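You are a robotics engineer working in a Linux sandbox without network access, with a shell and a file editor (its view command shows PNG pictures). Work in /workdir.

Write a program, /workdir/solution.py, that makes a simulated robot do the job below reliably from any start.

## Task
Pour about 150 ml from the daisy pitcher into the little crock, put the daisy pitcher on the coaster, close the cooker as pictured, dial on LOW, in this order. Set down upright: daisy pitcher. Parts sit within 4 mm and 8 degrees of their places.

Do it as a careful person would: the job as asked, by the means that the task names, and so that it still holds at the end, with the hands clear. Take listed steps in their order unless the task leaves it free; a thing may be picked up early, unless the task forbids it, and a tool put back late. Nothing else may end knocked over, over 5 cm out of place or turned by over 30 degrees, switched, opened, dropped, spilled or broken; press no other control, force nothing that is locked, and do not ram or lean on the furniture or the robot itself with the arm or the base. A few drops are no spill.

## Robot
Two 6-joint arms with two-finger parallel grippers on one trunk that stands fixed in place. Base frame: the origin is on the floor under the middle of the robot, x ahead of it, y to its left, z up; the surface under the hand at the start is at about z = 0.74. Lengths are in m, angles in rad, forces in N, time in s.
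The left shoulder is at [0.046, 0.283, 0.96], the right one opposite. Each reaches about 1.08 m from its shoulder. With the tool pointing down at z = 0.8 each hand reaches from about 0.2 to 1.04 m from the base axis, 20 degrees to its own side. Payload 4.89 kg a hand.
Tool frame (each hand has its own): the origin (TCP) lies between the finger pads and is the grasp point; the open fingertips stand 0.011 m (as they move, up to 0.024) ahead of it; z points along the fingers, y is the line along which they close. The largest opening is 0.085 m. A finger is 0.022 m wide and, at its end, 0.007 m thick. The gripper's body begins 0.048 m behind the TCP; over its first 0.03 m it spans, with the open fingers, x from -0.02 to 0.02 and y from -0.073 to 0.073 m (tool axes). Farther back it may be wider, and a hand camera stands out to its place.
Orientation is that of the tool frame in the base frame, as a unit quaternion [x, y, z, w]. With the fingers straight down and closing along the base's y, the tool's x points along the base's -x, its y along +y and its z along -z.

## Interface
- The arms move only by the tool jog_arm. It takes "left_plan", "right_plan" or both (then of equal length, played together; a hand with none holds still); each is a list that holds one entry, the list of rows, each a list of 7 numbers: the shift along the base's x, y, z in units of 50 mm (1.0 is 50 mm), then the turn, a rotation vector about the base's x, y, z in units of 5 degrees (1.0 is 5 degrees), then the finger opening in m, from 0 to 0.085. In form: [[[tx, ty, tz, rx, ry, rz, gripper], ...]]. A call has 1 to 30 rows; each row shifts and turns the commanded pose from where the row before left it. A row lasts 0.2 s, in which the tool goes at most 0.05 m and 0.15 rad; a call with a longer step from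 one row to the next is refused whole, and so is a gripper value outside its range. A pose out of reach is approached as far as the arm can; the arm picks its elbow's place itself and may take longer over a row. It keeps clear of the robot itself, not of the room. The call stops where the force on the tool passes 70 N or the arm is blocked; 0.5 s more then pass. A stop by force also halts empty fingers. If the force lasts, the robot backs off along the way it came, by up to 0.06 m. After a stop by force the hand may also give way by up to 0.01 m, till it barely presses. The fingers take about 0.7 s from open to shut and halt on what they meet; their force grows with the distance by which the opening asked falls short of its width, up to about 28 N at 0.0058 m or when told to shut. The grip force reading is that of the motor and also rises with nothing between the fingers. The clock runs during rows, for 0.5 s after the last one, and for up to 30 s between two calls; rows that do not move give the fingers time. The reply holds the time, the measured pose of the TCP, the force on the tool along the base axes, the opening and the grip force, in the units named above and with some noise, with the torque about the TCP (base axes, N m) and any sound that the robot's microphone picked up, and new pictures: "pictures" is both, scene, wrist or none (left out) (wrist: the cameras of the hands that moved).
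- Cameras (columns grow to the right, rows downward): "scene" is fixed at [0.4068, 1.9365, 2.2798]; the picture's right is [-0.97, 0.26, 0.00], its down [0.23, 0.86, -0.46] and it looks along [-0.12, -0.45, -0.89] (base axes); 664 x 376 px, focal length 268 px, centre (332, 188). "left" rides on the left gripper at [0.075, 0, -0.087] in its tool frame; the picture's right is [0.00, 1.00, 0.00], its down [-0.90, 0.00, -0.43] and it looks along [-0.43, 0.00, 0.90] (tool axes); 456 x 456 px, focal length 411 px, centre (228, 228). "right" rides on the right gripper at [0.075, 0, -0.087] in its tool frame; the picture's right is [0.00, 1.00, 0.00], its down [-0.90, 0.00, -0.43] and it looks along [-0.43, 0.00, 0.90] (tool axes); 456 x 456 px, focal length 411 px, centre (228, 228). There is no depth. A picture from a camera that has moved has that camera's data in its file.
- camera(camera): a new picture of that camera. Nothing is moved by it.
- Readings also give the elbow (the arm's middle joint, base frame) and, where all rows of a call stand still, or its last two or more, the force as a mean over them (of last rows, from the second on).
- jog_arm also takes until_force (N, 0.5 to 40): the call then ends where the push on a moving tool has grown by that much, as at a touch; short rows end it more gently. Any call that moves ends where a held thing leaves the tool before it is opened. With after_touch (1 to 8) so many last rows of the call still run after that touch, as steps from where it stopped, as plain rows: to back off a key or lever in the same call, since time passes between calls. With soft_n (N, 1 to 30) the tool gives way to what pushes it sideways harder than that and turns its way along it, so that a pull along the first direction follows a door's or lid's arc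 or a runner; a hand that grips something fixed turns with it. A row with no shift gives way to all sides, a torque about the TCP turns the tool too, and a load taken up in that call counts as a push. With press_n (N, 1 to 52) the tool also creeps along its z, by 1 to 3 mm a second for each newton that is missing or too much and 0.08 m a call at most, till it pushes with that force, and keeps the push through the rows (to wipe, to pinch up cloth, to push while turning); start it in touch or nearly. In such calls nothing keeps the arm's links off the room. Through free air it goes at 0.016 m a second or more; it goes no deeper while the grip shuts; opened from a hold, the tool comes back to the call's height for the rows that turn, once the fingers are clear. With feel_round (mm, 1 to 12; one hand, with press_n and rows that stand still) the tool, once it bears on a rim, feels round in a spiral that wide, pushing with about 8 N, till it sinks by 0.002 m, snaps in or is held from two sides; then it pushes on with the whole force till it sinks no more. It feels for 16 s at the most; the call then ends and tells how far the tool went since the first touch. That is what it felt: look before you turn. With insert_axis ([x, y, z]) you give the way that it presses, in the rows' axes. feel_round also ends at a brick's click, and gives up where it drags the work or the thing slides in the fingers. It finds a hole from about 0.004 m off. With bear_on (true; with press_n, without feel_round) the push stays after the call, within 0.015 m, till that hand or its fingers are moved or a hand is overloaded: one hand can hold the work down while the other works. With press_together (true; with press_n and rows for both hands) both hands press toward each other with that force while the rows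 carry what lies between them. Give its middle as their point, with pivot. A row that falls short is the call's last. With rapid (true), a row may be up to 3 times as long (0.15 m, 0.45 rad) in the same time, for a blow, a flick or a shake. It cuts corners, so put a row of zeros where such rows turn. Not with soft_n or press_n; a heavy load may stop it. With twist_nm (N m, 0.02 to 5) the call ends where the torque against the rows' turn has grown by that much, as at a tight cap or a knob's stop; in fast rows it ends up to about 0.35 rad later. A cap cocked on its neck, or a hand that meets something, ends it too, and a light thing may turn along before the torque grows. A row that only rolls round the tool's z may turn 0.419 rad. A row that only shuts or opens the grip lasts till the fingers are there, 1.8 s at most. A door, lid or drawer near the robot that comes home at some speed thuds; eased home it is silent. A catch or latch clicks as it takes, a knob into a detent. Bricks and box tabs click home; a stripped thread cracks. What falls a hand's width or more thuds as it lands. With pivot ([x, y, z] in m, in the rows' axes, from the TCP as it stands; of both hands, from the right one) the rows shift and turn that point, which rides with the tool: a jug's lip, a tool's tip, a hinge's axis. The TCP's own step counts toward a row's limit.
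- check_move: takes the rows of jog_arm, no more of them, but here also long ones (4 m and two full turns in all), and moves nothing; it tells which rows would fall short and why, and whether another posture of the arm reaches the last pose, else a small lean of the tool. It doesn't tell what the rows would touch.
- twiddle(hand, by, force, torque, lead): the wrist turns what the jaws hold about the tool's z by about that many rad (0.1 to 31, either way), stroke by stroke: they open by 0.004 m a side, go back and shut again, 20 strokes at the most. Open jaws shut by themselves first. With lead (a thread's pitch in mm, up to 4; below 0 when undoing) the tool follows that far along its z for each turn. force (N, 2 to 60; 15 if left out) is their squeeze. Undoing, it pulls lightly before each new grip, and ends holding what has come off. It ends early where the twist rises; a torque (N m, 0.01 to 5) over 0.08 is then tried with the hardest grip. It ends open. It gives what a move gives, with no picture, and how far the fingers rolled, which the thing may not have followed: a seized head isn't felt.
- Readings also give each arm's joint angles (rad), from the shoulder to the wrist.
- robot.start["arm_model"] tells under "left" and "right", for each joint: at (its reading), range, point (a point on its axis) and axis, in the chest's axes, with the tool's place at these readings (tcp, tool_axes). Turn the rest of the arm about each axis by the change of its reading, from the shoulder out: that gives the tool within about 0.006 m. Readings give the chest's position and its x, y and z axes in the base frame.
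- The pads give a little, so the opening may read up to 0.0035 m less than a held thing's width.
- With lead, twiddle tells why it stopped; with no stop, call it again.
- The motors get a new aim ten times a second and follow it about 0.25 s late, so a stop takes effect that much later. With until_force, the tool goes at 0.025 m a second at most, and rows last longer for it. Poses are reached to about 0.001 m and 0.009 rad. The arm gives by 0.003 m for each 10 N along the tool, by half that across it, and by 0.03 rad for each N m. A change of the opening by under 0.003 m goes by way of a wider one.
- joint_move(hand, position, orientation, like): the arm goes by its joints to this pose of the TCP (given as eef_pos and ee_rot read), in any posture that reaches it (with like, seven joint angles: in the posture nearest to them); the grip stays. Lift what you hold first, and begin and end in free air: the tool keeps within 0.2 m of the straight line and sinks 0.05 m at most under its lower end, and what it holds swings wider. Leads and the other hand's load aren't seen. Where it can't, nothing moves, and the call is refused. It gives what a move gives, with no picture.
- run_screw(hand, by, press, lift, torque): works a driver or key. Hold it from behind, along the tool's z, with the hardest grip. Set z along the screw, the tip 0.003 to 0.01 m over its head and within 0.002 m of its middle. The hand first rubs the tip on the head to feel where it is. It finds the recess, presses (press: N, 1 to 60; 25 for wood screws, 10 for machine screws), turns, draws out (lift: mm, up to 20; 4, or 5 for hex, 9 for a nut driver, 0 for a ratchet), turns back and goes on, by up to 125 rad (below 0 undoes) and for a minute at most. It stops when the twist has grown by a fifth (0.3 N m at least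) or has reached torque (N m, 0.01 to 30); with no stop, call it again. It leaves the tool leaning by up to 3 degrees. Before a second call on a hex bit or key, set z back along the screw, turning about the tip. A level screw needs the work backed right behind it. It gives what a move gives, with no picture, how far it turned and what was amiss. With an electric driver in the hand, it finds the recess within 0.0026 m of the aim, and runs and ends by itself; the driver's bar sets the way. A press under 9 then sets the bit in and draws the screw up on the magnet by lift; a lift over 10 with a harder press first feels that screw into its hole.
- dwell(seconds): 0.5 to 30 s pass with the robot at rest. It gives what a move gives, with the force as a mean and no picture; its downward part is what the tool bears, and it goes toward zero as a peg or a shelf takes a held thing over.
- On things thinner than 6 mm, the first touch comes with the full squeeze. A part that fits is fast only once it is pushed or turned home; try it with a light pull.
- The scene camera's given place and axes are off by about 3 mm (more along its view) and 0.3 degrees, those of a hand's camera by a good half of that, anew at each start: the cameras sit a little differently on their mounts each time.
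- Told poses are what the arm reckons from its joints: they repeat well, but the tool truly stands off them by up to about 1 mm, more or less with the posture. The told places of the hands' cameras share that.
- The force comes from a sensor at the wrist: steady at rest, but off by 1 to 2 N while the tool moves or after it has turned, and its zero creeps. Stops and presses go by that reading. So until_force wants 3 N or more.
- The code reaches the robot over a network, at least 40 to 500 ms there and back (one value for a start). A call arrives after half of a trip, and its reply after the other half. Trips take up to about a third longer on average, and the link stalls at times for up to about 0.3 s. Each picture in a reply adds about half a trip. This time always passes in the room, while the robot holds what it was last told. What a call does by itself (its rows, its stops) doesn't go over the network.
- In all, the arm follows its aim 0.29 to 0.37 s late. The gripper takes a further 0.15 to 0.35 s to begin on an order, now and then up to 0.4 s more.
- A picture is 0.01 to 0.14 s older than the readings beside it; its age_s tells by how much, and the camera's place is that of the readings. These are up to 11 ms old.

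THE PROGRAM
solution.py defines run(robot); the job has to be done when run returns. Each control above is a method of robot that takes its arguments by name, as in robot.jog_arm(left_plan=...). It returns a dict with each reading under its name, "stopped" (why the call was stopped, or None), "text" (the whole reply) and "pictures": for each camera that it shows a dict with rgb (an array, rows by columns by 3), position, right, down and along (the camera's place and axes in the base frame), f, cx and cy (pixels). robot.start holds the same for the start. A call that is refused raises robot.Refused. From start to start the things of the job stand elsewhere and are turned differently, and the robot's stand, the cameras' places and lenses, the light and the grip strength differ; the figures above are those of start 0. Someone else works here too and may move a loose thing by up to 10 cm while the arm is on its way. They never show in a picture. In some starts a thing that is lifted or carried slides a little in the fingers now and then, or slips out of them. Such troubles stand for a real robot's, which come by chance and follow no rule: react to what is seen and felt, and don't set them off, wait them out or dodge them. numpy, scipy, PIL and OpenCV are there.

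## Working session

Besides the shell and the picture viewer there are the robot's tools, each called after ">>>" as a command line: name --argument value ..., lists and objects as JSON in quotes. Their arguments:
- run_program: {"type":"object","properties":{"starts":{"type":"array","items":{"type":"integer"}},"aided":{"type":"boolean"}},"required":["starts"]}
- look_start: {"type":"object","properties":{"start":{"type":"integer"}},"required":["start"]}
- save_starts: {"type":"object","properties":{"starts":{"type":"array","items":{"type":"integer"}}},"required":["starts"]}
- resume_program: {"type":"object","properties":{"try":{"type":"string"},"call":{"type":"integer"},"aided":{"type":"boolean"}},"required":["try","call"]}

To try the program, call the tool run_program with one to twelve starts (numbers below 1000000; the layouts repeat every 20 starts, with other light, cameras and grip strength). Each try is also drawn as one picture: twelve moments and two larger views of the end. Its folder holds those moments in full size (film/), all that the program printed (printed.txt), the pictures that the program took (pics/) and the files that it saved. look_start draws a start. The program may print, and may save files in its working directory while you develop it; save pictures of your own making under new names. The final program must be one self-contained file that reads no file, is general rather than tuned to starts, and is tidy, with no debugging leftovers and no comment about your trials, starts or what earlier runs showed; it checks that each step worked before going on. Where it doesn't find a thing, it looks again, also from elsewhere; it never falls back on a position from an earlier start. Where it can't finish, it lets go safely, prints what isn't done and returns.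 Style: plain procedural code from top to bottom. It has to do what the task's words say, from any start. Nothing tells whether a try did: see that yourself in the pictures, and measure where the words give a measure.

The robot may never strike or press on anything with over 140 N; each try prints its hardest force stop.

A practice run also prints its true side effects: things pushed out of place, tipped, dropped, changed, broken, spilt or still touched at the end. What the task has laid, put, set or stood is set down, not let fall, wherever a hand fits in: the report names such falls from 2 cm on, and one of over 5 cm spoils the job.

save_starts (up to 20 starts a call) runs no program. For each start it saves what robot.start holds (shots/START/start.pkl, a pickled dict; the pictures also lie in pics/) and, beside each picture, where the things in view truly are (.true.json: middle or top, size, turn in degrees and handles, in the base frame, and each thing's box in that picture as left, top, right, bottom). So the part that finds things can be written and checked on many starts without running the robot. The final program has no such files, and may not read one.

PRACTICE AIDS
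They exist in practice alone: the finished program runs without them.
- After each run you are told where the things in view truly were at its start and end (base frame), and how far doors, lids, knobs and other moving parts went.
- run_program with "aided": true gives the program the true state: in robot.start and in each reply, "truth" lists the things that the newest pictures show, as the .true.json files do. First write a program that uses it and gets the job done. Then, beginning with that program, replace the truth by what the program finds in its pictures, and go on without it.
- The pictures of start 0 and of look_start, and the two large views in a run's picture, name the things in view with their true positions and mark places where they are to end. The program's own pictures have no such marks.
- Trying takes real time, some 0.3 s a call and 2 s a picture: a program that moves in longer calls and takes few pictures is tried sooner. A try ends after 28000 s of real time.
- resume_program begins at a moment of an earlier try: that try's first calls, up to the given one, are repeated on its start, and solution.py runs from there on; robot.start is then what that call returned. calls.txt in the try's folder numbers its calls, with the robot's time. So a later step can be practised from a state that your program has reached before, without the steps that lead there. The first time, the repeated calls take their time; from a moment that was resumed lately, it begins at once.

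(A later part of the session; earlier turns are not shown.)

```bash
cd /workdir && wc -l parts/* && cat build.sh && ls runs
```

```text
   54 parts/00_head.py
  113 parts/10_geom.py
   82 parts/20_arm.py
  255 parts/30_motion.py
  158 parts/40_vision.py
  175 parts/45_things.py
  258 parts/50_find.py
  283 parts/60_pour.py
  387 parts/70_close.py
   67 parts/90_run.py
 1832 total
#!/bin/bash
cd /workdir; cat parts/*.py "$@" > solution.py; python3 -m py_compile solution.py
002_start3
003_start3
004_start3
005_start3
006_start3
007_start1
008_start1
009_start1
010_start1
011_start20
011_start26
011_start35
011_start37
012_start20
012_start21
012_start22
012_start26
012_start32
012_start37
014_start40
014_start41
014_start42
014_start43
014_start44
014_start45
014_start46
014_start50
014_start52
014_start55
014_start57
014_start58
015_start60
015_start61
015_start62
015_start65
016_start63
016_start64
016_start66
016_start67
016_start68
016_start70
016_start75
016_start77
017_start69
017_start71
017_start72
017_start73
017_start74
017_start76
017_start78
017_start79
017_start80
017_start95
018_start120
018_start121
018_start122
018_start123
018_start124
018_start125
018_start126
018_start127
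018_start128
018_start130
018_start137
019_start128
020_start128
021_start142
021_start143
021_start149
021_start153
```

```bash
cd /workdir && cat parts/00_head.py parts/10_geom.py parts/20_arm.py parts/30_motion.py
```

```text
"""Fill and close the little slow cooker.

Pours 150 ml from the daisy pitcher into the crock, stands the pitcher on the coaster,
then follows the leaflet: seal, lid, both clips, thermometer, dial on LOW.
Everything is found with the two hand cameras. Lengths are in m, bearings in degrees.
"""

import itertools

import cv2
import numpy as np
from scipy import ndimage
from scipy.optimize import brentq, least_squares
from scipy.spatial.transform import Rotation

UP = np.array([0.0, 0.0, 1.0])

# The robot.
HANDS = ("left", "right")
OTHER = {"left": "right", "right": "left"}
SIDE = {"left": -1, "right": 1}
UPPER_ARM, FOREARM, WRIST_ACROSS, WRIST_LINK, WRIST_TO_TCP = 0.425, 0.392, 0.134, 0.1, 0.242
JOINT_LOW = np.array([-1.9, -1.2, 0.25, -1.05, 0.35, -2.98])
JOINT_HIGH = np.array([1.9, 1.8, 2.75, 4.2, 2.8, 2.98])
WIDE_OPEN = 0.085
MOUNT = np.eye(4)   # a hand's camera in its tool frame
MOUNT[:3, :3] = Rotation.from_euler("zy", [90, -25.5], degrees=True).as_matrix()
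MOUNT[:3, 3] = 0.075, 0.0, -0.087

# The things, as heights above the floor and as sizes.
TABLE = 0.74
CROCK_TOP, FLANGE_RADIUS, COOKER_RADIUS = TABLE + 0.112, 0.0697, 0.075
HINGE_OUT, HINGE_DOWN, CLIP_OPEN, CLIP_WIDTH = 0.083, 0.03, 70.0, 0.024
DIAL = np.array([0.102, 0.0, -0.066])   # the middle of the dial's top, from the crock's
DIAL_LOW = 90.0   # clockwise from OFF
PITCHER_RADIUS, PITCHER_BORE, PITCHER_HEIGHT, PITCHER_DEPTH, SPOUT_OUT = 0.0287, 0.026, 0.12, 0.116, 0.0355
SPOUT_SILL = 0.111   # above the pitcher's floor
COASTER_RADIUS, COASTER_TOP = 0.056, TABLE + 0.006
SEAL_INNER, SEAL_OUTER, SEAL_SEATED = 0.0595, 0.069, TABLE + 0.116
LID_RADIUS, KNOB_RADIUS, KNOB_SEATED = 0.07, 0.0138, TABLE + 0.156
HEAD_RADIUS, HEAD_THICKNESS = 0.017, 0.012
PROBE_TIP = np.array([0.111, 0.0, 0.0])
NEEDLE_PICTURED = -70.0   # the bearing of the thermometer's needle in the leaflet, from the dial's side

POUR_ML = 150.0

state = {}   # the robot, its newest readings, what its hands hold and how far the job has come
scene = {}   # the poses (4 x 4) in which the things were last seen


class Trouble(Exception):
    """A step could not be done."""


# ---------------------------------------------------------------- geometry

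def unit(v):
    v = np.asarray(v, float)
    return v / np.maximum(np.linalg.norm(v, axis=-1, keepdims=True), 1e-12)


def heading(degrees):
    """Level unit vectors at these bearings."""
    a = np.radians(degrees)
    return np.stack([np.cos(a), np.sin(a), np.zeros_like(a)], -1)


def bearing(v):
    return float(np.degrees(np.arctan2(v[1], v[0])))


def wrap(degrees):
    return (degrees + 180.0) % 360.0 - 180.0


def angle_between(a, b):
    return float(np.degrees(np.arccos(np.clip(unit(a) @ unit(b), -1, 1))))


def at_height(point, z):
    return np.array([point[0], point[1], z], float)


def level_gap(a, b):
    return float(np.hypot(a[0] - b[0], a[1] - b[1]))


def frame(origin, z, x):
    """A 4 x 4 pose with this z axis, and its x axis as near to x as can be."""
    z = unit(z)
    x = unit(x - z * np.dot(x, z))
    pose = np.eye(4)
    pose[:3] = np.column_stack([x, np.cross(z, x), z, origin])
    return pose


def standing(origin, toward=0.0):
    """An upright pose with its x axis at this bearing."""
    return frame(origin, UP, heading(toward))


def facing(pose):
    return bearing(pose[:3, 0])


def backed(tool, distance):
    return shifted(tool, -distance * tool[:3, 2])


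def shifted(pose, shift):
    pose = pose.copy()
    pose[:3, 3] += shift
    return pose


def turned(pose, axis, degrees, about):
    """The pose turned round an axis through the point `about`."""
    turn = np.eye(4)
    turn[:3, :3] = Rotation.from_rotvec(unit(axis) * np.radians(degrees)).as_matrix()
    turn[:3, 3] = about - turn[:3, :3] @ about
    return turn @ pose


def stepped(pose, axes, steps):
    """The pose moved by each of the steps: a shift and a rotation vector in the frame `axes`."""
    moves = np.tile(np.eye(4), (len(steps), 1, 1))
    moves[:, :3, 3] = np.asarray(steps)[:, :3]
    moves[:, :3, :3] = Rotation.from_rotvec(np.asarray(steps)[:, 3:]).as_matrix()
    return axes @ moves @ np.linalg.inv(axes) @ pose


def apply(pose, points):
    return np.asarray(points, float) @ pose[:3, :3].T + pose[:3, 3]


def difference(a, b):
    """The shift and the rotation vector that lead from pose a to pose b."""
    return b[:3, 3] - a[:3, 3], Rotation.from_matrix(b[:3, :3] @ a[:3, :3].T).as_rotvec()


def line(a, b, step=0.04, turn=0.12, ease=False):
    """Poses on the straight way from a (left out) to b."""
    shift, spin = difference(a, b)
    rows = max(np.linalg.norm(shift) / step, np.linalg.norm(spin) / turn)
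    count = max(1, int(np.ceil(rows * (1.5 if ease else 1.0))))
    part = np.arange(1, count + 1) / count
    if ease:
        part = part * part * (3 - 2 * part)
    poses = np.tile(a, (count, 1, 1))
    poses[:, :3, 3] += part[:, None] * shift
    poses[:, :3, :3] = Rotation.from_rotvec(part[:, None] * spin).as_matrix() @ a[:3, :3]
    return list(poses)


def tool_pose(point, side, lean=0.0, ahead=0.0):
    """The tool pointing down with its camera toward the bearing `side`, its fingers
    swung that way by `lean` degrees, and `point` lying `ahead` of the TCP."""
    s, c = np.sin(np.radians(lean)), np.cos(np.radians(lean))
    z = s * heading(side) - c * UP
    return frame(point - ahead * z, z, c * heading(side) + s * UP)


def fingertip(opening):
    """How far the fingertips stand ahead of the TCP at this opening."""
    return np.sqrt(0.05715 ** 2 - (opening / 2 - 0.005) ** 2) - 0.0328


# ---------------------------------------------------------------- arm model

def arm_points(hand, joints):
    """Shoulder, elbow, three wrist points and the tool pose for rows of six joint angles."""
    q = np.atleast_2d(joints).T[:, :, None]
    s = SIDE[hand]
    out = heading(np.degrees(s * q[0, :, 0]))
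    across = np.cross(UP, out)
    shoulder = state["shoulder"][hand] + 0 * out
    elbow = shoulder + UPPER_ARM * (np.sin(q[1]) * out + np.cos(q[1]) * UP)
    wrist1 = elbow + FOREARM * (np.sin(q[1] + q[2]) * out + np.cos(q[1] + q[2]) * UP)
    wrist2 = wrist1 + s * WRIST_ACROSS * across
    dip = q[1] + q[2] - q[3]
    link = np.cos(dip) * out - np.sin(dip) * UP
    wrist3 = wrist2 + WRIST_LINK * link
    z = -np.sin(q[4]) * np.cross(link, across) + s * np.cos(q[4]) * across
    x = -np.cos(q[5]) * link - s * np.sin(q[5]) * np.cross(z, link)
    tool = np.tile(np.eye(4), (len(z), 1, 1))
    tool[:, :3] = np.stack([x, np.cross(z, x), z, wrist3 + WRIST_TO_TCP * z], -1)
    return shoulder, elbow, wrist1, wrist2, wrist3, tool


def solve_joints(hand, poses):
    """Elbow-up joint angles for tool poses, and how far (rad) each stays from the arm's limits."""
    poses = np.reshape(poses, (-1, 4, 4))
    s = SIDE[hand]
    x, z = poses[:, :3, 0], poses[:, :3, 2]
    wrist = poses[:, :3, 3] - WRIST_TO_TCP * z - state["shoulder"][hand]
    spread = np.maximum(np.hypot(wrist[:, 0], wrist[:, 1]), WRIST_ACROSS)
    swing = np.arctan2(wrist[:, 1], wrist[:, 0]) - np.arcsin(s * WRIST_ACROSS / spread)
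    out = heading(np.degrees(swing))
    across = np.cross(UP, out)
    sideways = np.sum(z * across, 1)
    link = unit(np.cross(z, across))
    dip = np.arctan2(-link[:, 2], np.sum(link * out, 1))
    wrist1 = wrist - WRIST_LINK * link
    far, high = np.sum(wrist1 * out, 1), wrist1[:, 2]
    bend = (far ** 2 + high ** 2 - UPPER_ARM ** 2 - FOREARM ** 2) / (2 * UPPER_ARM * FOREARM)
    elbow = np.arccos(np.clip(bend, -1, 1))
    lift = np.arctan2(far, high) - np.arctan2(FOREARM * np.sin(elbow), UPPER_ARM + FOREARM * np.cos(elbow))
    roll = np.arctan2(-s * np.sum(x * np.cross(z, link), 1), -np.sum(x * link, 1))
    joints = np.column_stack([s * swing, lift, elbow, lift + elbow - dip,
                              np.arccos(np.clip(s * sideways, -1, 1)), roll])
    spare = np.minimum(joints - JOINT_LOW, JOINT_HIGH - joints).min(1)
    return joints, np.where(spread < 0.25, -1.0, spare)


def hand_balls(opening):
    """The gripper and its camera as balls (x, y, z, radius) in the tool frame; the pads come first."""
    tip, half = fingertip(opening), opening / 2
    knuckle = np.array([0, 0.053 + 0.1 * opening, -0.063 - 0.25 * opening, 0.012])
    joint = np.array([0.006, half + 0.024, tip - 0.05, 0.01])
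    finger = np.array([[0.008, half + 0.0035, tip - 0.003, 0.0038], [0.005, half + 0.007, tip - 0.019, 0.007],
                       [0.003, half + 0.01, tip - 0.036, 0.01], [0.011, half + 0.008, tip - 0.05, 0.009],
                       joint, (joint + knuckle) / 2, knuckle])
    mirrors = np.array([[a, b, 1, 1] for a in (1, -1) for b in (1, -1)])
    body = [[0, 0.014, -0.066, 0.021], [0, -0.014, -0.066, 0.021], [0, 0, -0.12, 0.044], [0, 0, -0.175, 0.046],
            [0, 0, -0.242, 0.06], [-0.042, 0, -0.1, 0.025], [0.08, 0, -0.099, 0.026]]
    return np.vstack([(finger[:, None] * mirrors).reshape(-1, 4), body])


def arm_balls(hand, joints, opening, load=()):
    """Centres (rows of joints, balls, 3) and radii of balls that cover a hand, its arm and its load."""
    shoulder, elbow, wrist1, wrist2, _, tool = arm_points(hand, joints)
    local = np.vstack([hand_balls(opening), np.reshape(load, (-1, 4))])
    near = np.einsum("nij,bj->nbi", tool[:, :3, :3], local[:, :3]) + tool[:, None, :3, 3]
    links = [wrist2] + [wrist1 + t * (elbow - wrist1) for t in np.linspace(0, 1, 6)]
    links += [elbow + wrist2 - wrist1 + t * (shoulder - elbow) for t in np.linspace(0, 1, 5)]
    radii = np.concatenate([local[:, 3], [0.062] * 2, [0.05] * 4, [0.07] * 6])
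    return np.concatenate([near, np.stack(links, 1)], 1), radii


def solid_distance(points, solid):
    """Distance from points to a box (pose, three half sizes) or an upright cylinder (pose, two)."""
    pose, half = solid
    local = np.abs((points - pose[:3, 3]) @ pose[:3, :3])
    if len(half) == 2:
        local = np.stack([np.hypot(local[..., 0], local[..., 1]), local[..., 2]], -1)
    over = local - half
    return np.linalg.norm(np.maximum(over, 0), axis=-1) + np.minimum(over.max(-1), 0)


# ---------------------------------------------------------------- keeping clear

# The things' frames have z up. Cooker: middle of the crock's top, x to the dial. Pitcher: middle of
# the rim, x to the spout. Thermometer: middle of the head, x to the tip. Leaflet: middle of its foot,
# x to the reader. Board: top of its block, x along the board. The others: middle of the top.
# Their parts are boxes (three half sizes) and cylinders (radius, half height) round a middle.
SHAPES = {
    "cooker": [("cooker", (0, 0, -0.056), (COOKER_RADIUS, 0.056)), ("cooker", (0, 0, -0.03), (0.021, 0.091, 0.008)),
               ("panel", (0.1, 0, -0.098), (0.03, 0.04, 0.014)), ("dial", (0.102, 0, -0.075), (0.016, 0.009))],
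    "pitcher": [("pitcher", (0, 0, -0.06), (PITCHER_RADIUS, 0.06)), ("handle", (-0.044, 0, -0.053), (0.017, 0.005, 0.036))],
    "coaster": [("coaster", (0, 0, -0.003), (COASTER_RADIUS, 0.003))],
    "seal": [("seal", (0, 0, -0.004), (SEAL_OUTER, 0.004))],
    "lid": [("lid", (0, 0, -0.041), (LID_RADIUS, 0.009)), ("knob", (0, 0, -0.016), (KNOB_RADIUS, 0.016))],
    "thermometer": [("thermometer", (0, 0, 0), (0.006, 0.016, 0.016)), ("thermometer", (0.056, 0, 0), (0.055, 0.002, 0.002))],
    "board": [("block", (0, 0, -0.028), (0.015, 0.015, 0.028)), ("board", (0.14, 0.045, -0.05), (0.178, 0.085, 0.005))],
    "wall": [("wall", (-0.5, 0, 0), (0.5, 0.9, 1.5))],
}

# Balls (x, y, z, radius) that cover a thing while it is carried.
BALLS = {
    "pitcher": np.array([[0, 0, -z, 0.031] for z in (0.02, 0.045, 0.07, 0.095)]
                        + [[-0.05, 0, -z, 0.016] for z in (0.03, 0.06)]
                        + [[*0.022 * heading(a)[:2], -0.111, 0.009] for a in (0.0, 90.0, 180.0, 270.0)]),
    "seal": np.array([[*0.064 * heading(a)[:2], -0.004, 0.008] for a in np.arange(0.0, 360.0, 20.0)]),
    "lid": np.array([[*0.056 * heading(a)[:2], -0.038, 0.015] for a in np.arange(0.0, 360.0, 30.0)]),
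    "thermometer": np.array([[x, 0, 0, 0.004] for x in np.linspace(0.02, PROBE_TIP[0], 8)]),
}


def clip_pose(side, angle):
    """A clip in the cooker's frame: origin on its hinge, z along its arm, x outward."""
    hinge = HINGE_OUT * heading(side) - HINGE_DOWN * UP
    return turned(standing(hinge, side), heading(side + 90), angle, hinge)


def carried(name, in_hand):
    return np.column_stack([apply(in_hand, BALLS[name][:, :3]), BALLS[name][:, 3]])


def load_of(hand):
    return carried(*state["held"][hand]) if hand in state["held"] else ()


def solids():
    """What the arms must keep clear of, as (name, solid) pairs."""
    def part(pose, middle, half):
        return shifted(pose, pose[:3, :3] @ middle), half

    found = [("table", part(np.eye(4), (0.6, 0, TABLE - 0.5), (2, 2, 0.5))),
             ("trunk", part(np.eye(4), (-0.03, 0, 0.7), (0.17, 0.55, 0.1)))]
    for name, pose in scene.items():
        found += [(label, part(pose, middle, half)) for label, middle, half in SHAPES.get(name, [])]
    if "cooker" in scene:
        for side, angle in state["clips"].items():
            clip = scene["cooker"] @ clip_pose(side, angle)
            found += [("clips", part(clip, (0, 0, 0.023), (0.003, 0.012, 0.023))),
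                      ("clips", part(clip, (-0.004, 0, 0.043), (0.02, 0.012, 0.004)))]
    if "leaflet" in scene:
        foot = scene["leaflet"]
        found.append(("leaflet", part(turned(foot, foot[:3, 1], -28, foot[:3, 3]), (-0.075, 0, 0.15), (0.08, 0.22, 0.155))))
    return found


def parking_pose(hand):
    """Up and aside, out of the other hand's way."""
    for swing in (15.0, 40.0, 65.0, 85.0):
        place = state["shoulder"][hand] + 0.36 * heading(-SIDE[hand] * swing) + 0.26 * UP
        if "cooker" not in scene or level_gap(place, scene["cooker"][:3, 3]) > 0.45:
            break
    return tool_pose(place, 180 - SIDE[hand] * swing)


def room_between(hand, joints, opening, load, parked=False):
    """The distance from the arm and its load to the other arm, less a margin, for each row of joints."""
    far = OTHER[hand]
    centres, radii = arm_balls(hand, joints, opening, load)
    posture = solve_joints(far, parking_pose(far))[0] if parked else joints_of(far)
    theirs, sizes = arm_balls(far, posture, width_of(far), load_of(far))
    return (np.linalg.norm(centres[:, :, None] - theirs[0], axis=-1) - radii[:, None] - sizes).min((1, 2)) - 0.015


def clearance(hand, joints, opening, load=(), skip=(), other=False):
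    """The least distance from the arm and its load to anything else, for each row of joints."""
    centres, radii = arm_balls(hand, joints, opening, load)
    gaps = []
    for name, solid in solids():
        if name not in skip:
            gaps.append((solid_distance(centres, solid) - radii).min(1))
    own = np.linalg.norm(centres[:, :-12, None] - centres[:, None, -10:], axis=-1)
    gaps.append((own - radii[:-12, None] - radii[-10:]).min((1, 2)) + 0.01)
    if other:
        gaps.append(room_between(hand, joints, opening, load))
    return np.min(gaps, 0)


def strain(hand, poses, opening, load=(), skip=()):
    """How awkward a run of tool poses is: 0 with room to spare, inf if it can't be done.
    A hand that holds something already may use the margin that its plans have left."""
    joints, spare = solve_joints(hand, poses)
    if spare.min() < -0.06 * (hand in state["held"]) or np.abs(np.diff(joints, axis=0)).max(initial=0) > 1.3:
        return np.inf
    room = clearance(hand, joints, opening, load, skip).min()
    if room < 0.002 or room_between(hand, joints[[0, -1]], opening, load, parked=True).min() < 0.025:
        return np.inf
    return 2 * max(0.0, 1 - spare.min() / 0.3) ** 2 + 5 * max(0.0, 1 - room / 0.025) ** 2


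def cheapest(options, extra_cost):
    """The (cost, *choice) option that is cheapest with extra_cost(*choice) added; None if none works.
    Each new attempt at a step weighs the options a little differently, so as not to repeat a failure."""
    whims = np.random.default_rng(state["attempt"]).uniform(0, 0.4 * state["attempt"], len(options))
    costs = whims + [option[0] for option in options]
    best, least = None, np.inf
    for index in np.argsort(costs, kind="stable"):
        if costs[index] >= least:
            break
        cost = costs[index] + extra_cost(*options[index][1:])
        if cost < least:
            best, least = options[index][1:], cost
    return best


# ---------------------------------------------------------------- moving

def pose_of(hand):
    pose = np.eye(4)
    pose[:3, :3] = Rotation.from_quat(state["readings"][hand + "_ee_rot"]).as_matrix()
    pose[:3, 3] = state["readings"][hand + "_eef_pos"]
    return pose


def joints_of(hand):
    return np.delete(state["readings"][hand + "_joint angles"], 2)


def width_of(hand):
    return state["readings"][hand + "_grip_width"]


def play(hand, poses, rest=0, **options):
    """Lead the tool through the poses, one row each, then rest. Returns why it stopped, or None."""
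    rows, last = [], pose_of(hand)
    for pose in poses:
        for part in line(last, pose, 0.048, 0.145):
            shift, spin = difference(last, part)
            rows.append([*(shift / 0.05), *(np.degrees(spin) / 5)])
            last = part
    rows = [[float(v) for v in [*row, state["opening"][hand]]] for row in rows + [[0] * 6] * rest]
    for first in range(0, len(rows), 30):
        reply = state["robot"].jog_arm(**{hand + "_plan": [rows[first:first + 30]]}, **options)
        state["readings"] = reply
        if hand in state["held"] and width_of(hand) < 0.6 * state["held width"]:
            name, in_hand = state["held"].pop(hand)
            state["lost"][name] = pose_of(hand) @ in_hand
            raise Trouble(f"the {name} slipped out of the fingers")
        if reply["stopped"]:
            return reply["stopped"]
    return None


def go(hand, pose, step=0.035, **options):
    return play(hand, line(pose_of(hand), pose, step, ease="until_force" not in options), **options)


def settle(hand, pose, point=(0, 0, 0), within=0.0006):
    """Nudge the tool until the point that it carries (tool axes) is where `pose` would put it."""
    for _ in range(3):
        miss = apply(pose, point) - apply(pose_of(hand), point)
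        if np.abs(miss).max() < within or play(hand, [shifted(pose_of(hand), 0.8 * miss)]):
            return


def set_grip(hand, opening):
    state["opening"][hand] = opening
    play(hand, [], rest=4)
    return width_of(hand)


def joint_line(stations):
    """Rows of joint angles that lead through the stations."""
    rows = [stations[0]]
    for a, b in zip(stations, stations[1:]):
        count = max(2, int(np.ceil(np.abs((b - a) * [2, 2, 1.5, 1, 1, 1]).max() / 0.09)))
        part = np.arange(1, count + 1)[:, None] / count
        rows += list(a + (b - a) * part * part * (3 - 2 * part))
    return np.array(rows)


def free_route(hand, goal):
    """Stations (joint angles) of a clear way to the goal pose, or None. It may lead back the way that the hand came."""
    start = pose_of(hand)

    def raised(pose, lift):
        inward = unit(at_height(state["shoulder"][hand] - pose[:3, 3], 0))
        for pull in (0.0, 0.4, 1.0):
            joints, spare = solve_joints(hand, shifted(pose, lift * (UP + pull * inward)))
            if lift and spare[0] > 0:
                return [joints[0]]
        return []

    ends, spare = solve_joints(hand, [start, goal])
    alone, shared = (clearance(hand, ends[1:], width_of(hand), load_of(hand), other=other)[0] for other in (False, True))
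    if spare[1] < -0.06 or shared < min(alone, 0.02):
        return None
    tucked = np.array([ends[:, 0].mean(), -0.1, 1.5, 1.4, np.pi / 2, ends[:, 5].mean()])
    lifts = sorted(itertools.product((0.0, 0.08, 0.18), repeat=2), key=sum)
    plain = [raised(start, rise) + middle + raised(goal, drop) for middle in ([], [tucked]) for rise, drop in lifts]
    plain += [state["came by"][hand][::-1] + stations for stations in ([], [tucked])]
    chance = np.random.default_rng(0)
    roundabout = [list(np.clip(ends + chance.normal(0, wide, (2, 6)), JOINT_LOW, JOINT_HIGH)) for wide in np.linspace(0.1, 0.5, 100)]
    for wanted, stations in [*itertools.product((0.035, 0.012), plain), *itertools.product((0.025,), roundabout)]:
        route = joint_line([ends[0], *stations, ends[1]])
        room = clearance(hand, route, max(width_of(hand), state["opening"][hand]), load_of(hand), other=True)
        places = arm_points(hand, route)[-1][:, :3, 3]
        allowed = [room[end] - 0.004 + 0.2 * np.linalg.norm(places - places[end], axis=1) for end in (0, -1)]
        if np.all(room >= np.minimum(wanted, np.minimum(*allowed))):
            return [ends[0], *stations, ends[1]]
    return None


def detour(hand, goal):
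    """How much farther (rad) the joints go on a clear way to the goal than on the straight one."""
    route = free_route(hand, goal)
    if route is None:
        return np.inf
    return np.linalg.norm(np.diff(route, axis=0), axis=1).sum() - np.linalg.norm(route[-1] - route[0])


def travel(hand, goal, turns=2):
    """Take the tool to a pose by a clear way. The hands make way for each other, by so many turns at most."""
    route = free_route(hand, goal)
    if route is None and turns and OTHER[hand] not in state["held"]:
        park(OTHER[hand], turns - 1)
        route = free_route(hand, goal)
    if route is None:
        raise Trouble(f"there is no clear way for the {hand} hand")
    state["came by"][hand] = route[:-1]
    stopped = play(hand, list(arm_points(hand, joint_line(route)[1:])[-1]))
    if np.linalg.norm(difference(pose_of(hand), goal)[0]) > 0.01:
        raise Trouble(f"the {hand} hand was held up ({stopped})")


def park(hand, turns=1):
    if np.linalg.norm(difference(pose_of(hand), parking_pose(hand))[0]) > 0.02:
        travel(hand, parking_pose(hand), turns)


def reach(hand, goal, opening):
    """Travel with the fingers at this opening, and with the other hand out of the way."""
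    park(OTHER[hand])
    if opening != state["opening"][hand]:
        set_grip(hand, opening)
    travel(hand, goal)
```

```bash
cd /workdir && cat parts/40_vision.py parts/45_things.py
```

```text
# ---------------------------------------------------------------- matching outlines to pictures
# An outline is an array of edge points of a thing, in the thing's own frame. Each row holds the
# point, the way that the edge runs (with the outside on its right), how far it bulges out to that
# side (for the flank of a rod), and how the inside differs from the outside: weights for red, green
# and blue, as multiples of the table's colour, and one for a difference of any kind.

LIGHT = np.array([3.0, 2.0, 0.0, 0.0])
DARK = -LIGHT
GREY = np.array([-3.0, 0.0, 3.0, 0.0])
RED = np.array([12.0, -12.0, 0.0, 0.0])
UNLIKE = np.array([0.0, 0.0, 0.0, 3.0])


def curve(points, tint, bulge=0.0):
    return np.hstack([points, unit(np.gradient(points, axis=0)), np.tile([bulge, *tint], (len(points), 1))])


def ring(radius, z, tint, count=48):
    return curve(radius * heading(np.arange(-1, count + 1) * 360 / count) + z * UP, tint)[1:-1]


def edge(a, b, tint, count=6):
    return curve(np.linspace(a, b, count), tint)


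def rod(points, radius, tint):
    return np.vstack([curve(points, tint, radius), curve(points[::-1], tint, radius)])


def both_sides(*parts):
    half = np.vstack(parts)
    return np.vstack([half, half * [1, -1, 1, -1, 1, -1, 1, 1, 1, 1, 1]])


def placed(pose, outline):
    return np.hstack([apply(pose, outline[:, :3]), outline[:, 3:6] @ pose[:3, :3].T, outline[:, 6:]])


def eye(view):
    return view["camera"][:3, 3]


def pixel_of(view, local):
    return view["centre"] + view["f"] * local[..., :2] / np.maximum(local[..., 2:], 1e-3)


def project(view, points):
    return pixel_of(view, apply(np.linalg.inv(view["camera"]), points))


def on_level(view, pixels, z):
    flat = (np.asarray(pixels, float) - view["centre"]) / view["f"]
    rays = np.concatenate([flat, np.ones_like(flat[..., :1])], -1) @ view["camera"][:3, :3].T
    return eye(view) + rays * (z - eye(view)[2]) / np.minimum(rays[..., 2:], -0.05)


def sample(image, pixels):
    """Bilinear values at pixel positions of any shape; zero outside the picture."""
    flat = np.asarray(pixels, np.float32).reshape(-1, 2)
    grid = np.pad(flat, ((0, -len(flat) % 512), (0, 0))).reshape(-1, 512, 2)
    values = cv2.remap(image, grid, None, cv2.INTER_LINEAR)
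    return values.reshape(-1, *image.shape[2:])[:len(flat)].reshape(*np.shape(pixels)[:-1], *image.shape[2:])


def contrasts(view, outline, poses, blur):
    """For each pose and edge point: how well the picture shows that edge (-1 to 1), and whether it is in sight."""
    local = np.float32(np.linalg.inv(view["camera"]) @ poses)
    outline, turns = np.float32(outline), np.swapaxes(local[:, :3, :3], 1, 2)
    points = outline[:, :3] @ turns + local[:, None, :3, 3]
    out = unit(np.cross(points, outline[:, 3:6] @ turns))
    taps = [points + (outline[:, 6:7] + side * blur / view["f"] * points[..., 2:]) * out for side in (-1, 1)]
    inside, outside = (sample(view["colours"], pixel_of(view, tap)) for tap in taps)
    change = (inside - outside)[..., :3]
    strength = (change * outline[:, 7:10]).sum(-1) + outline[:, 10] * np.abs(change).max(-1)
    between_fingers = np.abs(points[..., 0]) < view["opening"] / 2 + 0.003
    seen = np.minimum(inside[..., 3], outside[..., 3]) > np.where(between_fingers, 0.49, 0.99)
    return seen * strength / np.hypot(strength, 0.8), seen


def match(views, outline, poses, blur=2.0):
    """How well (up to 1) the pictures show the outline at each pose; what is out of sight counts a little."""
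    poses = np.reshape(poses, (-1, 4, 4))
    parts = [contrasts(view, outline, poses, blur) for view in views]
    return np.mean([(value + 0.2 * ~seen).mean(1) for value, seen in parts], 0)


def support(views, outline, pose):
    """The match of those edge points that are in sight; 0 if too few of them are."""
    values, seen = np.concatenate([contrasts(view, outline, pose[None], 2.0) for view in views], 2)
    return values.sum() / seen.sum() if seen.sum() > 0.2 * len(outline) else 0.0


def best_of(views, pose, values, outline_at):
    """(value, match) of the value whose outline the pictures show best."""
    merits = [support(views, outline_at(value), pose) for value in values]
    return values[int(np.argmax(merits))], max(merits)


def refine(views, outline, pose, spread, axes=None, blur=4.0, rounds=14, crowd=200):
    """The nearby pose that matches best. It may shift along and turn round the axes of the frame
    `axes` (its own, if None) by about `spread`: three lengths and three angles."""
    axes = pose if axes is None else axes
    scale = np.array([*spread[:3], *np.radians(spread[3:])])
    chance = np.random.default_rng(0)
    middle, scatter = np.zeros(6), np.diag(scale > 0).astype(float)
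    for width in np.maximum(blur * 0.8 ** np.arange(rounds), 1.0):
        steps = chance.multivariate_normal(middle, scatter, crowd)
        merit = match(views, outline, stepped(pose, axes, steps * scale), width) - 0.002 * (steps ** 2).sum(1)
        best = steps[np.argsort(-merit)[:20]]
        scatter = 0.3 * scatter + 0.7 * (best - middle).T @ (best - middle) / len(best)
        middle = best.mean(0)
    return stepped(pose, axes, [middle * scale])[0]


def seen_near(view, outline, pose):
    """The pose, shifted a little along its x and y, at which the picture shows the outline; None if it doesn't."""
    seen = refine([view], outline, pose, (0.0015, 0.0015, 0, 0, 0, 0))
    return seen if support([view], outline, seen) > SURE and np.linalg.norm(difference(pose, seen)[0]) < 0.005 else None


def view_of(reply, hand):
    """A hand camera's picture: its colours as multiples of the wood's, and a mask that is 1 but for 0.5 on the fingers."""
    picture = reply["pictures"][hand]
    camera = frame(np.zeros(3), picture["along"], np.array(picture["right"]))
    tool = camera @ np.linalg.inv(MOUNT)
    tool[:3, 3] = reply[hand + "_eef_pos"]
    rgb = cv2.GaussianBlur(np.asarray(picture["rgb"], np.float32), (0, 0), 0.7)
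    warm = rgb[rgb[..., 0] >= np.minimum(1.4, (rgb[..., 0] / (rgb[..., 2] + 1)).max()) * rgb[..., 2]]
    wood = np.median(warm[warm[:, 0] >= np.median(warm[:, 0])], 0) + 10
    view = {"camera": tool @ state["mount"][hand], "tool": tool, "opening": reply[hand + "_grip_width"], "f": picture["f"],
            "centre": np.array([picture["cx"], picture["cy"]]) - 0.5}
    free = np.ones(rgb.shape[:2], np.float32)
    half, tip = view["opening"] / 2, fingertip(view["opening"])
    for side in (1, -1):
        corners = [(x, side * (half + y), tip + z) for x in (-0.013, 0.013)
                   for y, z in ((-0.001, 0.002), (0.009, 0.002), (-0.001, -0.05), (0.034, -0.05))]
        hull = cv2.convexHull(np.int32(project(view, apply(tool, corners))))
        cv2.fillConvexPoly(free, hull, 0.5)
    view["colours"] = np.dstack([rgb / wood, free]).astype(np.float32)
    return view


def calibrate(hand, replies):
    """Learn how the camera sits on its mount from where it sees the open fingers."""
    half, tip = 0.0426, fingertip(0.0852)
    pads = both_sides(edge((-0.0107, half, tip - 0.034), (-0.0107, half, tip - 0.008), LIGHT, 10),
                      edge((-0.005, half, tip + 0.0008), (0.005, half, tip + 0.0008), LIGHT, 10),
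                      edge((0.0094, half + 0.001, tip), (0.0094, half + 0.006, tip), UNLIKE, 10),
                      edge((0.011, half + 0.0067, tip - 0.007), (0.011, half + 0.0067, tip - 0.025), UNLIKE, 8),
                      edge((0.011, half + 0.0016, tip - 0.007), (0.011, half + 0.0016, tip - 0.034), LIGHT, 10))
    views = [dict(view_of(reply, hand), camera=MOUNT) for reply in replies]
    for view in views:
        view["colours"][..., 3] = 1
    seen = refine(views, pads, np.eye(4), (0.0016, 0.0016, 0.0025, 0.15, 0.15, 0.15), MOUNT, 10, 22)
    if match(views, pads, seen)[0] > 0.5:
        state["mount"][hand] = np.linalg.inv(seen) @ MOUNT


# ---------------------------------------------------------------- what the things look like

def spout_flare(around):
    return 0.0064 * np.exp(-(around / 19.2) ** 2)


def pitcher_rim(radius, tint, step=10.0):
    around = np.arange(step / 2 - 180, 180, step)
    return curve((radius + spout_flare(around[:, None])) * heading(around), tint)


def head_rim(x):
    arc = HEAD_RADIUS * heading(np.sign(x) * np.linspace(-50, 50, 9))
    return curve(arc[:, ::-1] + (x, 0, 0), STEEL)


STEEL = GREY + UNLIKE / 2
FLANGE = ring(FLANGE_RADIUS, -0.004, DARK)
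PANEL = both_sides(edge((0.126, 0.039, -0.084), (0.092, 0.039, -0.084), DARK / 2 + GREY, 10),
                   edge((0.13, 0.012, -0.084), (0.13, 0.036, -0.084), DARK / 2 + GREY, 6))
POINTER = np.vstack([rod(np.linspace((0.004, 0, 0), (0.014, 0, 0), 10), 0.0011, RED),
                     both_sides(edge((0.014, 0.0045, 0), (-0.014, 0.0045, 0), LIGHT, 5))])
CLIP_HOOK = both_sides(edge((-0.0235, 0.01, 0.044), (-0.0235, 0.002, 0.044), DARK, 3),
                       edge((0.0015, 0.002, 0.046), (0.0015, 0.01, 0.046), DARK, 3),
                       edge((0.015, 0.002, 0.046), (0.015, 0.01, 0.046), GREY, 3),
                       edge((0.014, 0.011, 0.046), (0.004, 0.011, 0.046), GREY, 4),
                       edge((-0.002, 0.012, 0.046), (-0.02, 0.012, 0.046), DARK, 3))
CLIP_ARM = both_sides(edge((-0.002, 0.012, 0.042), (-0.002, 0.012, 0.014), DARK / 2 + GREY, 7),
                      edge((-0.023, 0.002, 0.046), (-0.023, 0.01, 0.046), DARK / 2 + GREY, 3))
CLIP_TAB = both_sides(edge((0.014, 0.011, 0.046), (0.003, 0.011, 0.046), LIGHT + GREY, 5),
                      edge((0.015, 0.002, 0.045), (0.015, 0.009, 0.045), LIGHT + GREY, 4),
                      edge((0.0015, 0.009, 0.046), (0.0015, 0.002, 0.046), LIGHT + GREY, 4))
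RIM = np.vstack([pitcher_rim(PITCHER_BORE, LIGHT), pitcher_rim(PITCHER_RADIUS, (DARK - RED) / 2)])
MOUTH = pitcher_rim(PITCHER_BORE, LIGHT / 2, 4.0)
SHORE = ring(PITCHER_BORE, 0.0, 4 * UNLIKE, 72)
HANDLE = rod(np.linspace((-0.035, 0, -0.021), (-0.054, 0, -0.026), 12), 0.005, RED)
SEAL_TOP, SEAL_FOOT = (np.vstack([ring(SEAL_OUTER, z, RED / 2), ring(SEAL_INNER, z, -RED / 2)]) for z in (-0.0005, -0.0075))
SEAL_BODY = rod((SEAL_INNER + SEAL_OUTER) / 2 * heading(np.arange(0.0, 360.0, 7.5)) - 0.004 * UP, 0.0052, RED / 2)
COLLAR = ring(SEAL_INNER, -0.0005, GREY + DARK / 2)
LID_RING = np.vstack([ring(LID_RADIUS, -0.0397, GREY), ring(0.048, -0.037, UNLIKE, 24)])
KNOB = np.vstack([ring(KNOB_RADIUS, -0.001, DARK, 24), ring(0.0053, 0.0, 2 * DARK, 8)])
KNOB_FLANKS = rod(np.linspace((0, 0, -0.002), (0, 0, -0.022), 12), KNOB_RADIUS, DARK)
PROBE = np.vstack([rod(np.linspace((0.016, 0, 0), (0.104, 0, 0), 16), 0.002, STEEL + DARK / 4),
                   rod(np.linspace((-0.004, 0, 0), (0.004, 0, 0), 4), HEAD_RADIUS, UNLIKE)])
UPRIGHT_STEM = rod(np.linspace((0.016, 0, 0), (0.104, 0, 0), 24), 0.0019, DARK / 2 + UNLIKE)
HEAD = np.vstack([head_rim(-HEAD_THICKNESS / 2), head_rim(HEAD_THICKNESS / 2)])
FACE = np.vstack([ring(0.016, 0.0, LIGHT, 24), ring(0.0015, 0.0, DARK, 8)])
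NEEDLE = rod(np.linspace((0.003, 0, 0), (0.011, 0, 0), 9), 0.0006, RED + DARK / 2)
BOARD = np.vstack([ring(0.0025, 0.0, DARK, 12)] + [
    edge((*a, -0.045), (*b, -0.045), LIGHT + UNLIKE, 8)
    for a, b in (((0.02, -0.039), (0.2, -0.039)), ((0.2, 0.13), (-0.03, 0.13)), ((-0.038, 0.125), (-0.038, 0.03)))])
LYING = turned(np.eye(4), heading(90.0), 8.0, np.zeros(3))   # the thermometer on its head and its tip
LEAFLET = both_sides(edge((0, 0.01, 0.002), (0, 0.21, 0.002), GREY, 10), edge((0, 0.215, 0), (-0.085, 0.215, 0.16), GREY, 6))
OUTLINES = {
    "pitcher": np.vstack([RIM, HANDLE]),
    "coaster": ring(COASTER_RADIUS, 0.0, DARK + RED / 6),
    "seal": SEAL_TOP,
    "lid": np.vstack([LID_RING, KNOB]),
    "thermometer": np.vstack([PROBE, HEAD]),
}

# For each thing: a round mark to search for, the heights at which it may lie, the play that it has
# in height and in tilt, the distance for a close look, and how well that look must match it.
SEARCH = {
    "cooker": (ring(0.071, 0.0, DARK / 4 + UNLIKE / 2, 20), [CROCK_TOP], 0.0, 0.0, 0.28, 0.45),
    "pitcher": (ring(PITCHER_BORE, 0.0, GREY, 16), [TABLE + PITCHER_HEIGHT], 0.002, 0.0, 0.21, 0.62),
    "coaster": (ring(COASTER_RADIUS, 0.0, DARK, 20), [COASTER_TOP], 0.0, 0.0, 0.33, 0.62),
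    "seal": (OUTLINES["seal"][::4], [TABLE + 0.024, SEAL_SEATED], 0.01, 3.0, 0.28, 0.55),
    "lid": (LID_RING[:48:2], [TABLE + 0.058, KNOB_SEATED], 0.006, 6.0, 0.22, 0.5),
    "thermometer": (ring(0.011, 0.008, GREY, 12), [TABLE + 0.02], 0.0, 0.0, 0.26, 0.62),
}
# For each thing that is carried: what shows of it then, and by about how much (three lengths, three
# angles; y is across the pads, z is the thing's) it sits askew when it is held snugly and when it has slid.
HELD = {
    "pitcher": (MOUTH, (0.001, 0.0005, 0.001, 0, 0, 1.5), (0.003, 0.0002, 0.004, 0, 4, 1)),
    "seal": (np.vstack([SEAL_TOP, SEAL_FOOT]), (0.001, 0.0003, 0.001, 0, 0, 0), (0.003, 0, 0.002, 1, 4, 0.5)),
    "lid": (np.vstack([ring(LID_RADIUS, -0.0397, STEEL), KNOB, KNOB_FLANKS]), (0.001, 0.0003, 0.001, 0, 0, 0), (0.003, 0, 0.003, 1, 4, 0)),
    "thermometer": (UPRIGHT_STEM, (0, 0.0003, 0.001, 0, 1.2, 0.7), (0, 0.0005, 0.003, 0, 4, 2)),
}
POINTED = ("cooker", "pitcher", "thermometer")   # the others are round
LIKELY, SURE = 0.3, 0.42   # how well an outline must match to be worth a look, and to be believed where it is expected


def clip_outline(side, angle):
    """What shows of a clip from above."""
    return placed(clip_pose(side, angle), CLIP_ARM if angle > 50 else CLIP_HOOK)


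def seat(height, toward=0.0):
    """An upright pose over the middle of the crock."""
    return standing(at_height(scene["cooker"][:3, 3], height), toward)


def knob_is_covered():
    return "thermometer" in scene and scene["thermometer"][2, 3] > KNOB_SEATED


def outline_of(name):
    if name == "lid" and knob_is_covered():
        return LID_RING
    if name != "cooker":
        return OUTLINES[name]
    clips = [clip_outline(side, angle) for side, angle in state["clips"].items()]
    return np.vstack([PANEL, *clips] + [FLANGE] * (not state["covered"]))


def likeness(view, name, pose):
    """How sure the picture is of the thing at this pose. The part that matches worst counts extra."""
    if name == "thermometer":   # its head looks thicker where a sliver of a face shows
        merits = [match([view], part, [shifted(pose, out * pose[:3, 0]) for out in np.linspace(0, play, 4)], 2.8).max()
                  for part, play in ((PROBE[:16], 0), (PROBE[16:32], 0), (HEAD[:9], -0.003), (HEAD[9:], 0.003))]
    elif name == "lid" and not knob_is_covered():
        merits = [match([view], part, pose)[0] for part in (LID_RING, KNOB)]
    else:
        merits = match([view], outline_of(name), pose)
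    return (min(merits) + np.mean(merits)) / 2


def hidden(viewpoint, points):
    """Which of the points lie behind or in one of the known things."""
    rays = points[..., None, :] + np.geomspace(0.005, 0.3, 16)[:, None] * unit(viewpoint - points)[..., None, :]
    return np.any([solid_distance(rays, solid).min(-1) < 0.002 for _, solid in solids()], 0)


def screened(viewpoint, points, hand):
    """Which of the points lie behind this arm or what it holds."""
    centres, radii = arm_balls(hand, joints_of(hand), width_of(hand), load_of(hand))
    rays, offsets = points - viewpoint, centres[0] - viewpoint
    along = np.clip(rays @ offsets.T / (rays ** 2).sum(1, keepdims=True), 0, 1)
    return (np.linalg.norm(offsets - along[..., None] * rays[:, None], axis=-1) < radii).any(1)


def uncluttered(view, height):
    """The view with the pink checked cloth masked, and all that the known things cover of the level at this height."""
    red, green, blue, mask = np.moveaxis(view["colours"], -1, 0)
    rows, columns = mask.shape
    pixels = np.stack(np.meshgrid(np.arange(1.5, columns, 4), np.arange(1.5, rows, 4)), -1)
    free = cv2.resize(np.float32(~hidden(eye(view), on_level(view, pixels, height))), (columns, rows))
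    pink = np.float32((red > green) & (blue > 1.3 * green) & (blue > 0.5))
    cloth = cv2.GaussianBlur(pink, (0, 0), 0.012 * view["f"] / (eye(view)[2] - TABLE)) > 0.1
    return dict(view, colours=np.dstack([red, green, blue, mask * free * ~cloth]))


def sight(whole, name):
    """(likeness, pose) of what looks most like the thing in this picture."""
    mark, heights, rise, tilt = SEARCH[name][:4]
    outline, found = outline_of(name), []
    slim, spin = name == "thermometer", 3.5 * (name in POINTED)
    rows, columns = whole["colours"].shape[:2]
    pixels = np.stack(np.meshgrid(np.arange(0, columns, 4), np.arange(0, rows, 4)), -1)
    spins = np.array([standing(np.zeros(3), turn) for turn in np.arange(0.0, 360.0, 3.0 if name in POINTED else 360.0)])
    for height in heights:
        view = uncluttered(whole, height + 0.01)
        poses = np.tile(np.eye(4), (*pixels.shape[:2], 1, 1))
        poses[..., :3, 3] = on_level(view, pixels, height)
        blur = 0.007 * view["f"] / (eye(view)[2] - height) if slim else 4.0
        merit = match([view], mark, poses, blur).reshape(pixels.shape[:2])
        peaks = merit == ndimage.maximum_filter(merit, 9)
        places = poses[peaks][np.argsort(-merit[peaks])[:40 if slim else 3]]
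        for pose in sorted(places, key=lambda place: -match([view], outline, place @ spins, 4.0).max())[:10]:
            for spread in ((0.005, 0.005, rise / 2, 0, 0, spin), (0.002, 0.002, rise, 0, 0, spin)):
                options = standing(pose[:3, 3]) @ spins @ (LYING if slim else np.eye(4))
                pose = options[np.argmax(match([view], outline, options, 4.0))]
                pose = refine([view], outline, pose, spread, standing(pose[:3, 3]))
            found.append((likeness(view, name, pose), pose))
            if tilt:
                pivot = standing(apply(pose, mark[:, :3].mean(0)))
                pose = refine([view], outline, pose, (0.003, 0.003, rise / 2, tilt, tilt, 0), pivot, 10.0, 18)
                found.append((likeness(view, name, pose) - 0.04, pose))
    if name == "seal":   # in the lamp's glare, only its edge against the crock's dark collar may show
        pose = refine([whole], COLLAR, seat(SEAL_SEATED), (0.003, 0.003, 0, 0, 0, 0))
        found.append((match([whole], COLLAR, pose)[0] - 0.15, pose))
    return max(found, key=lambda option: option[0])
```

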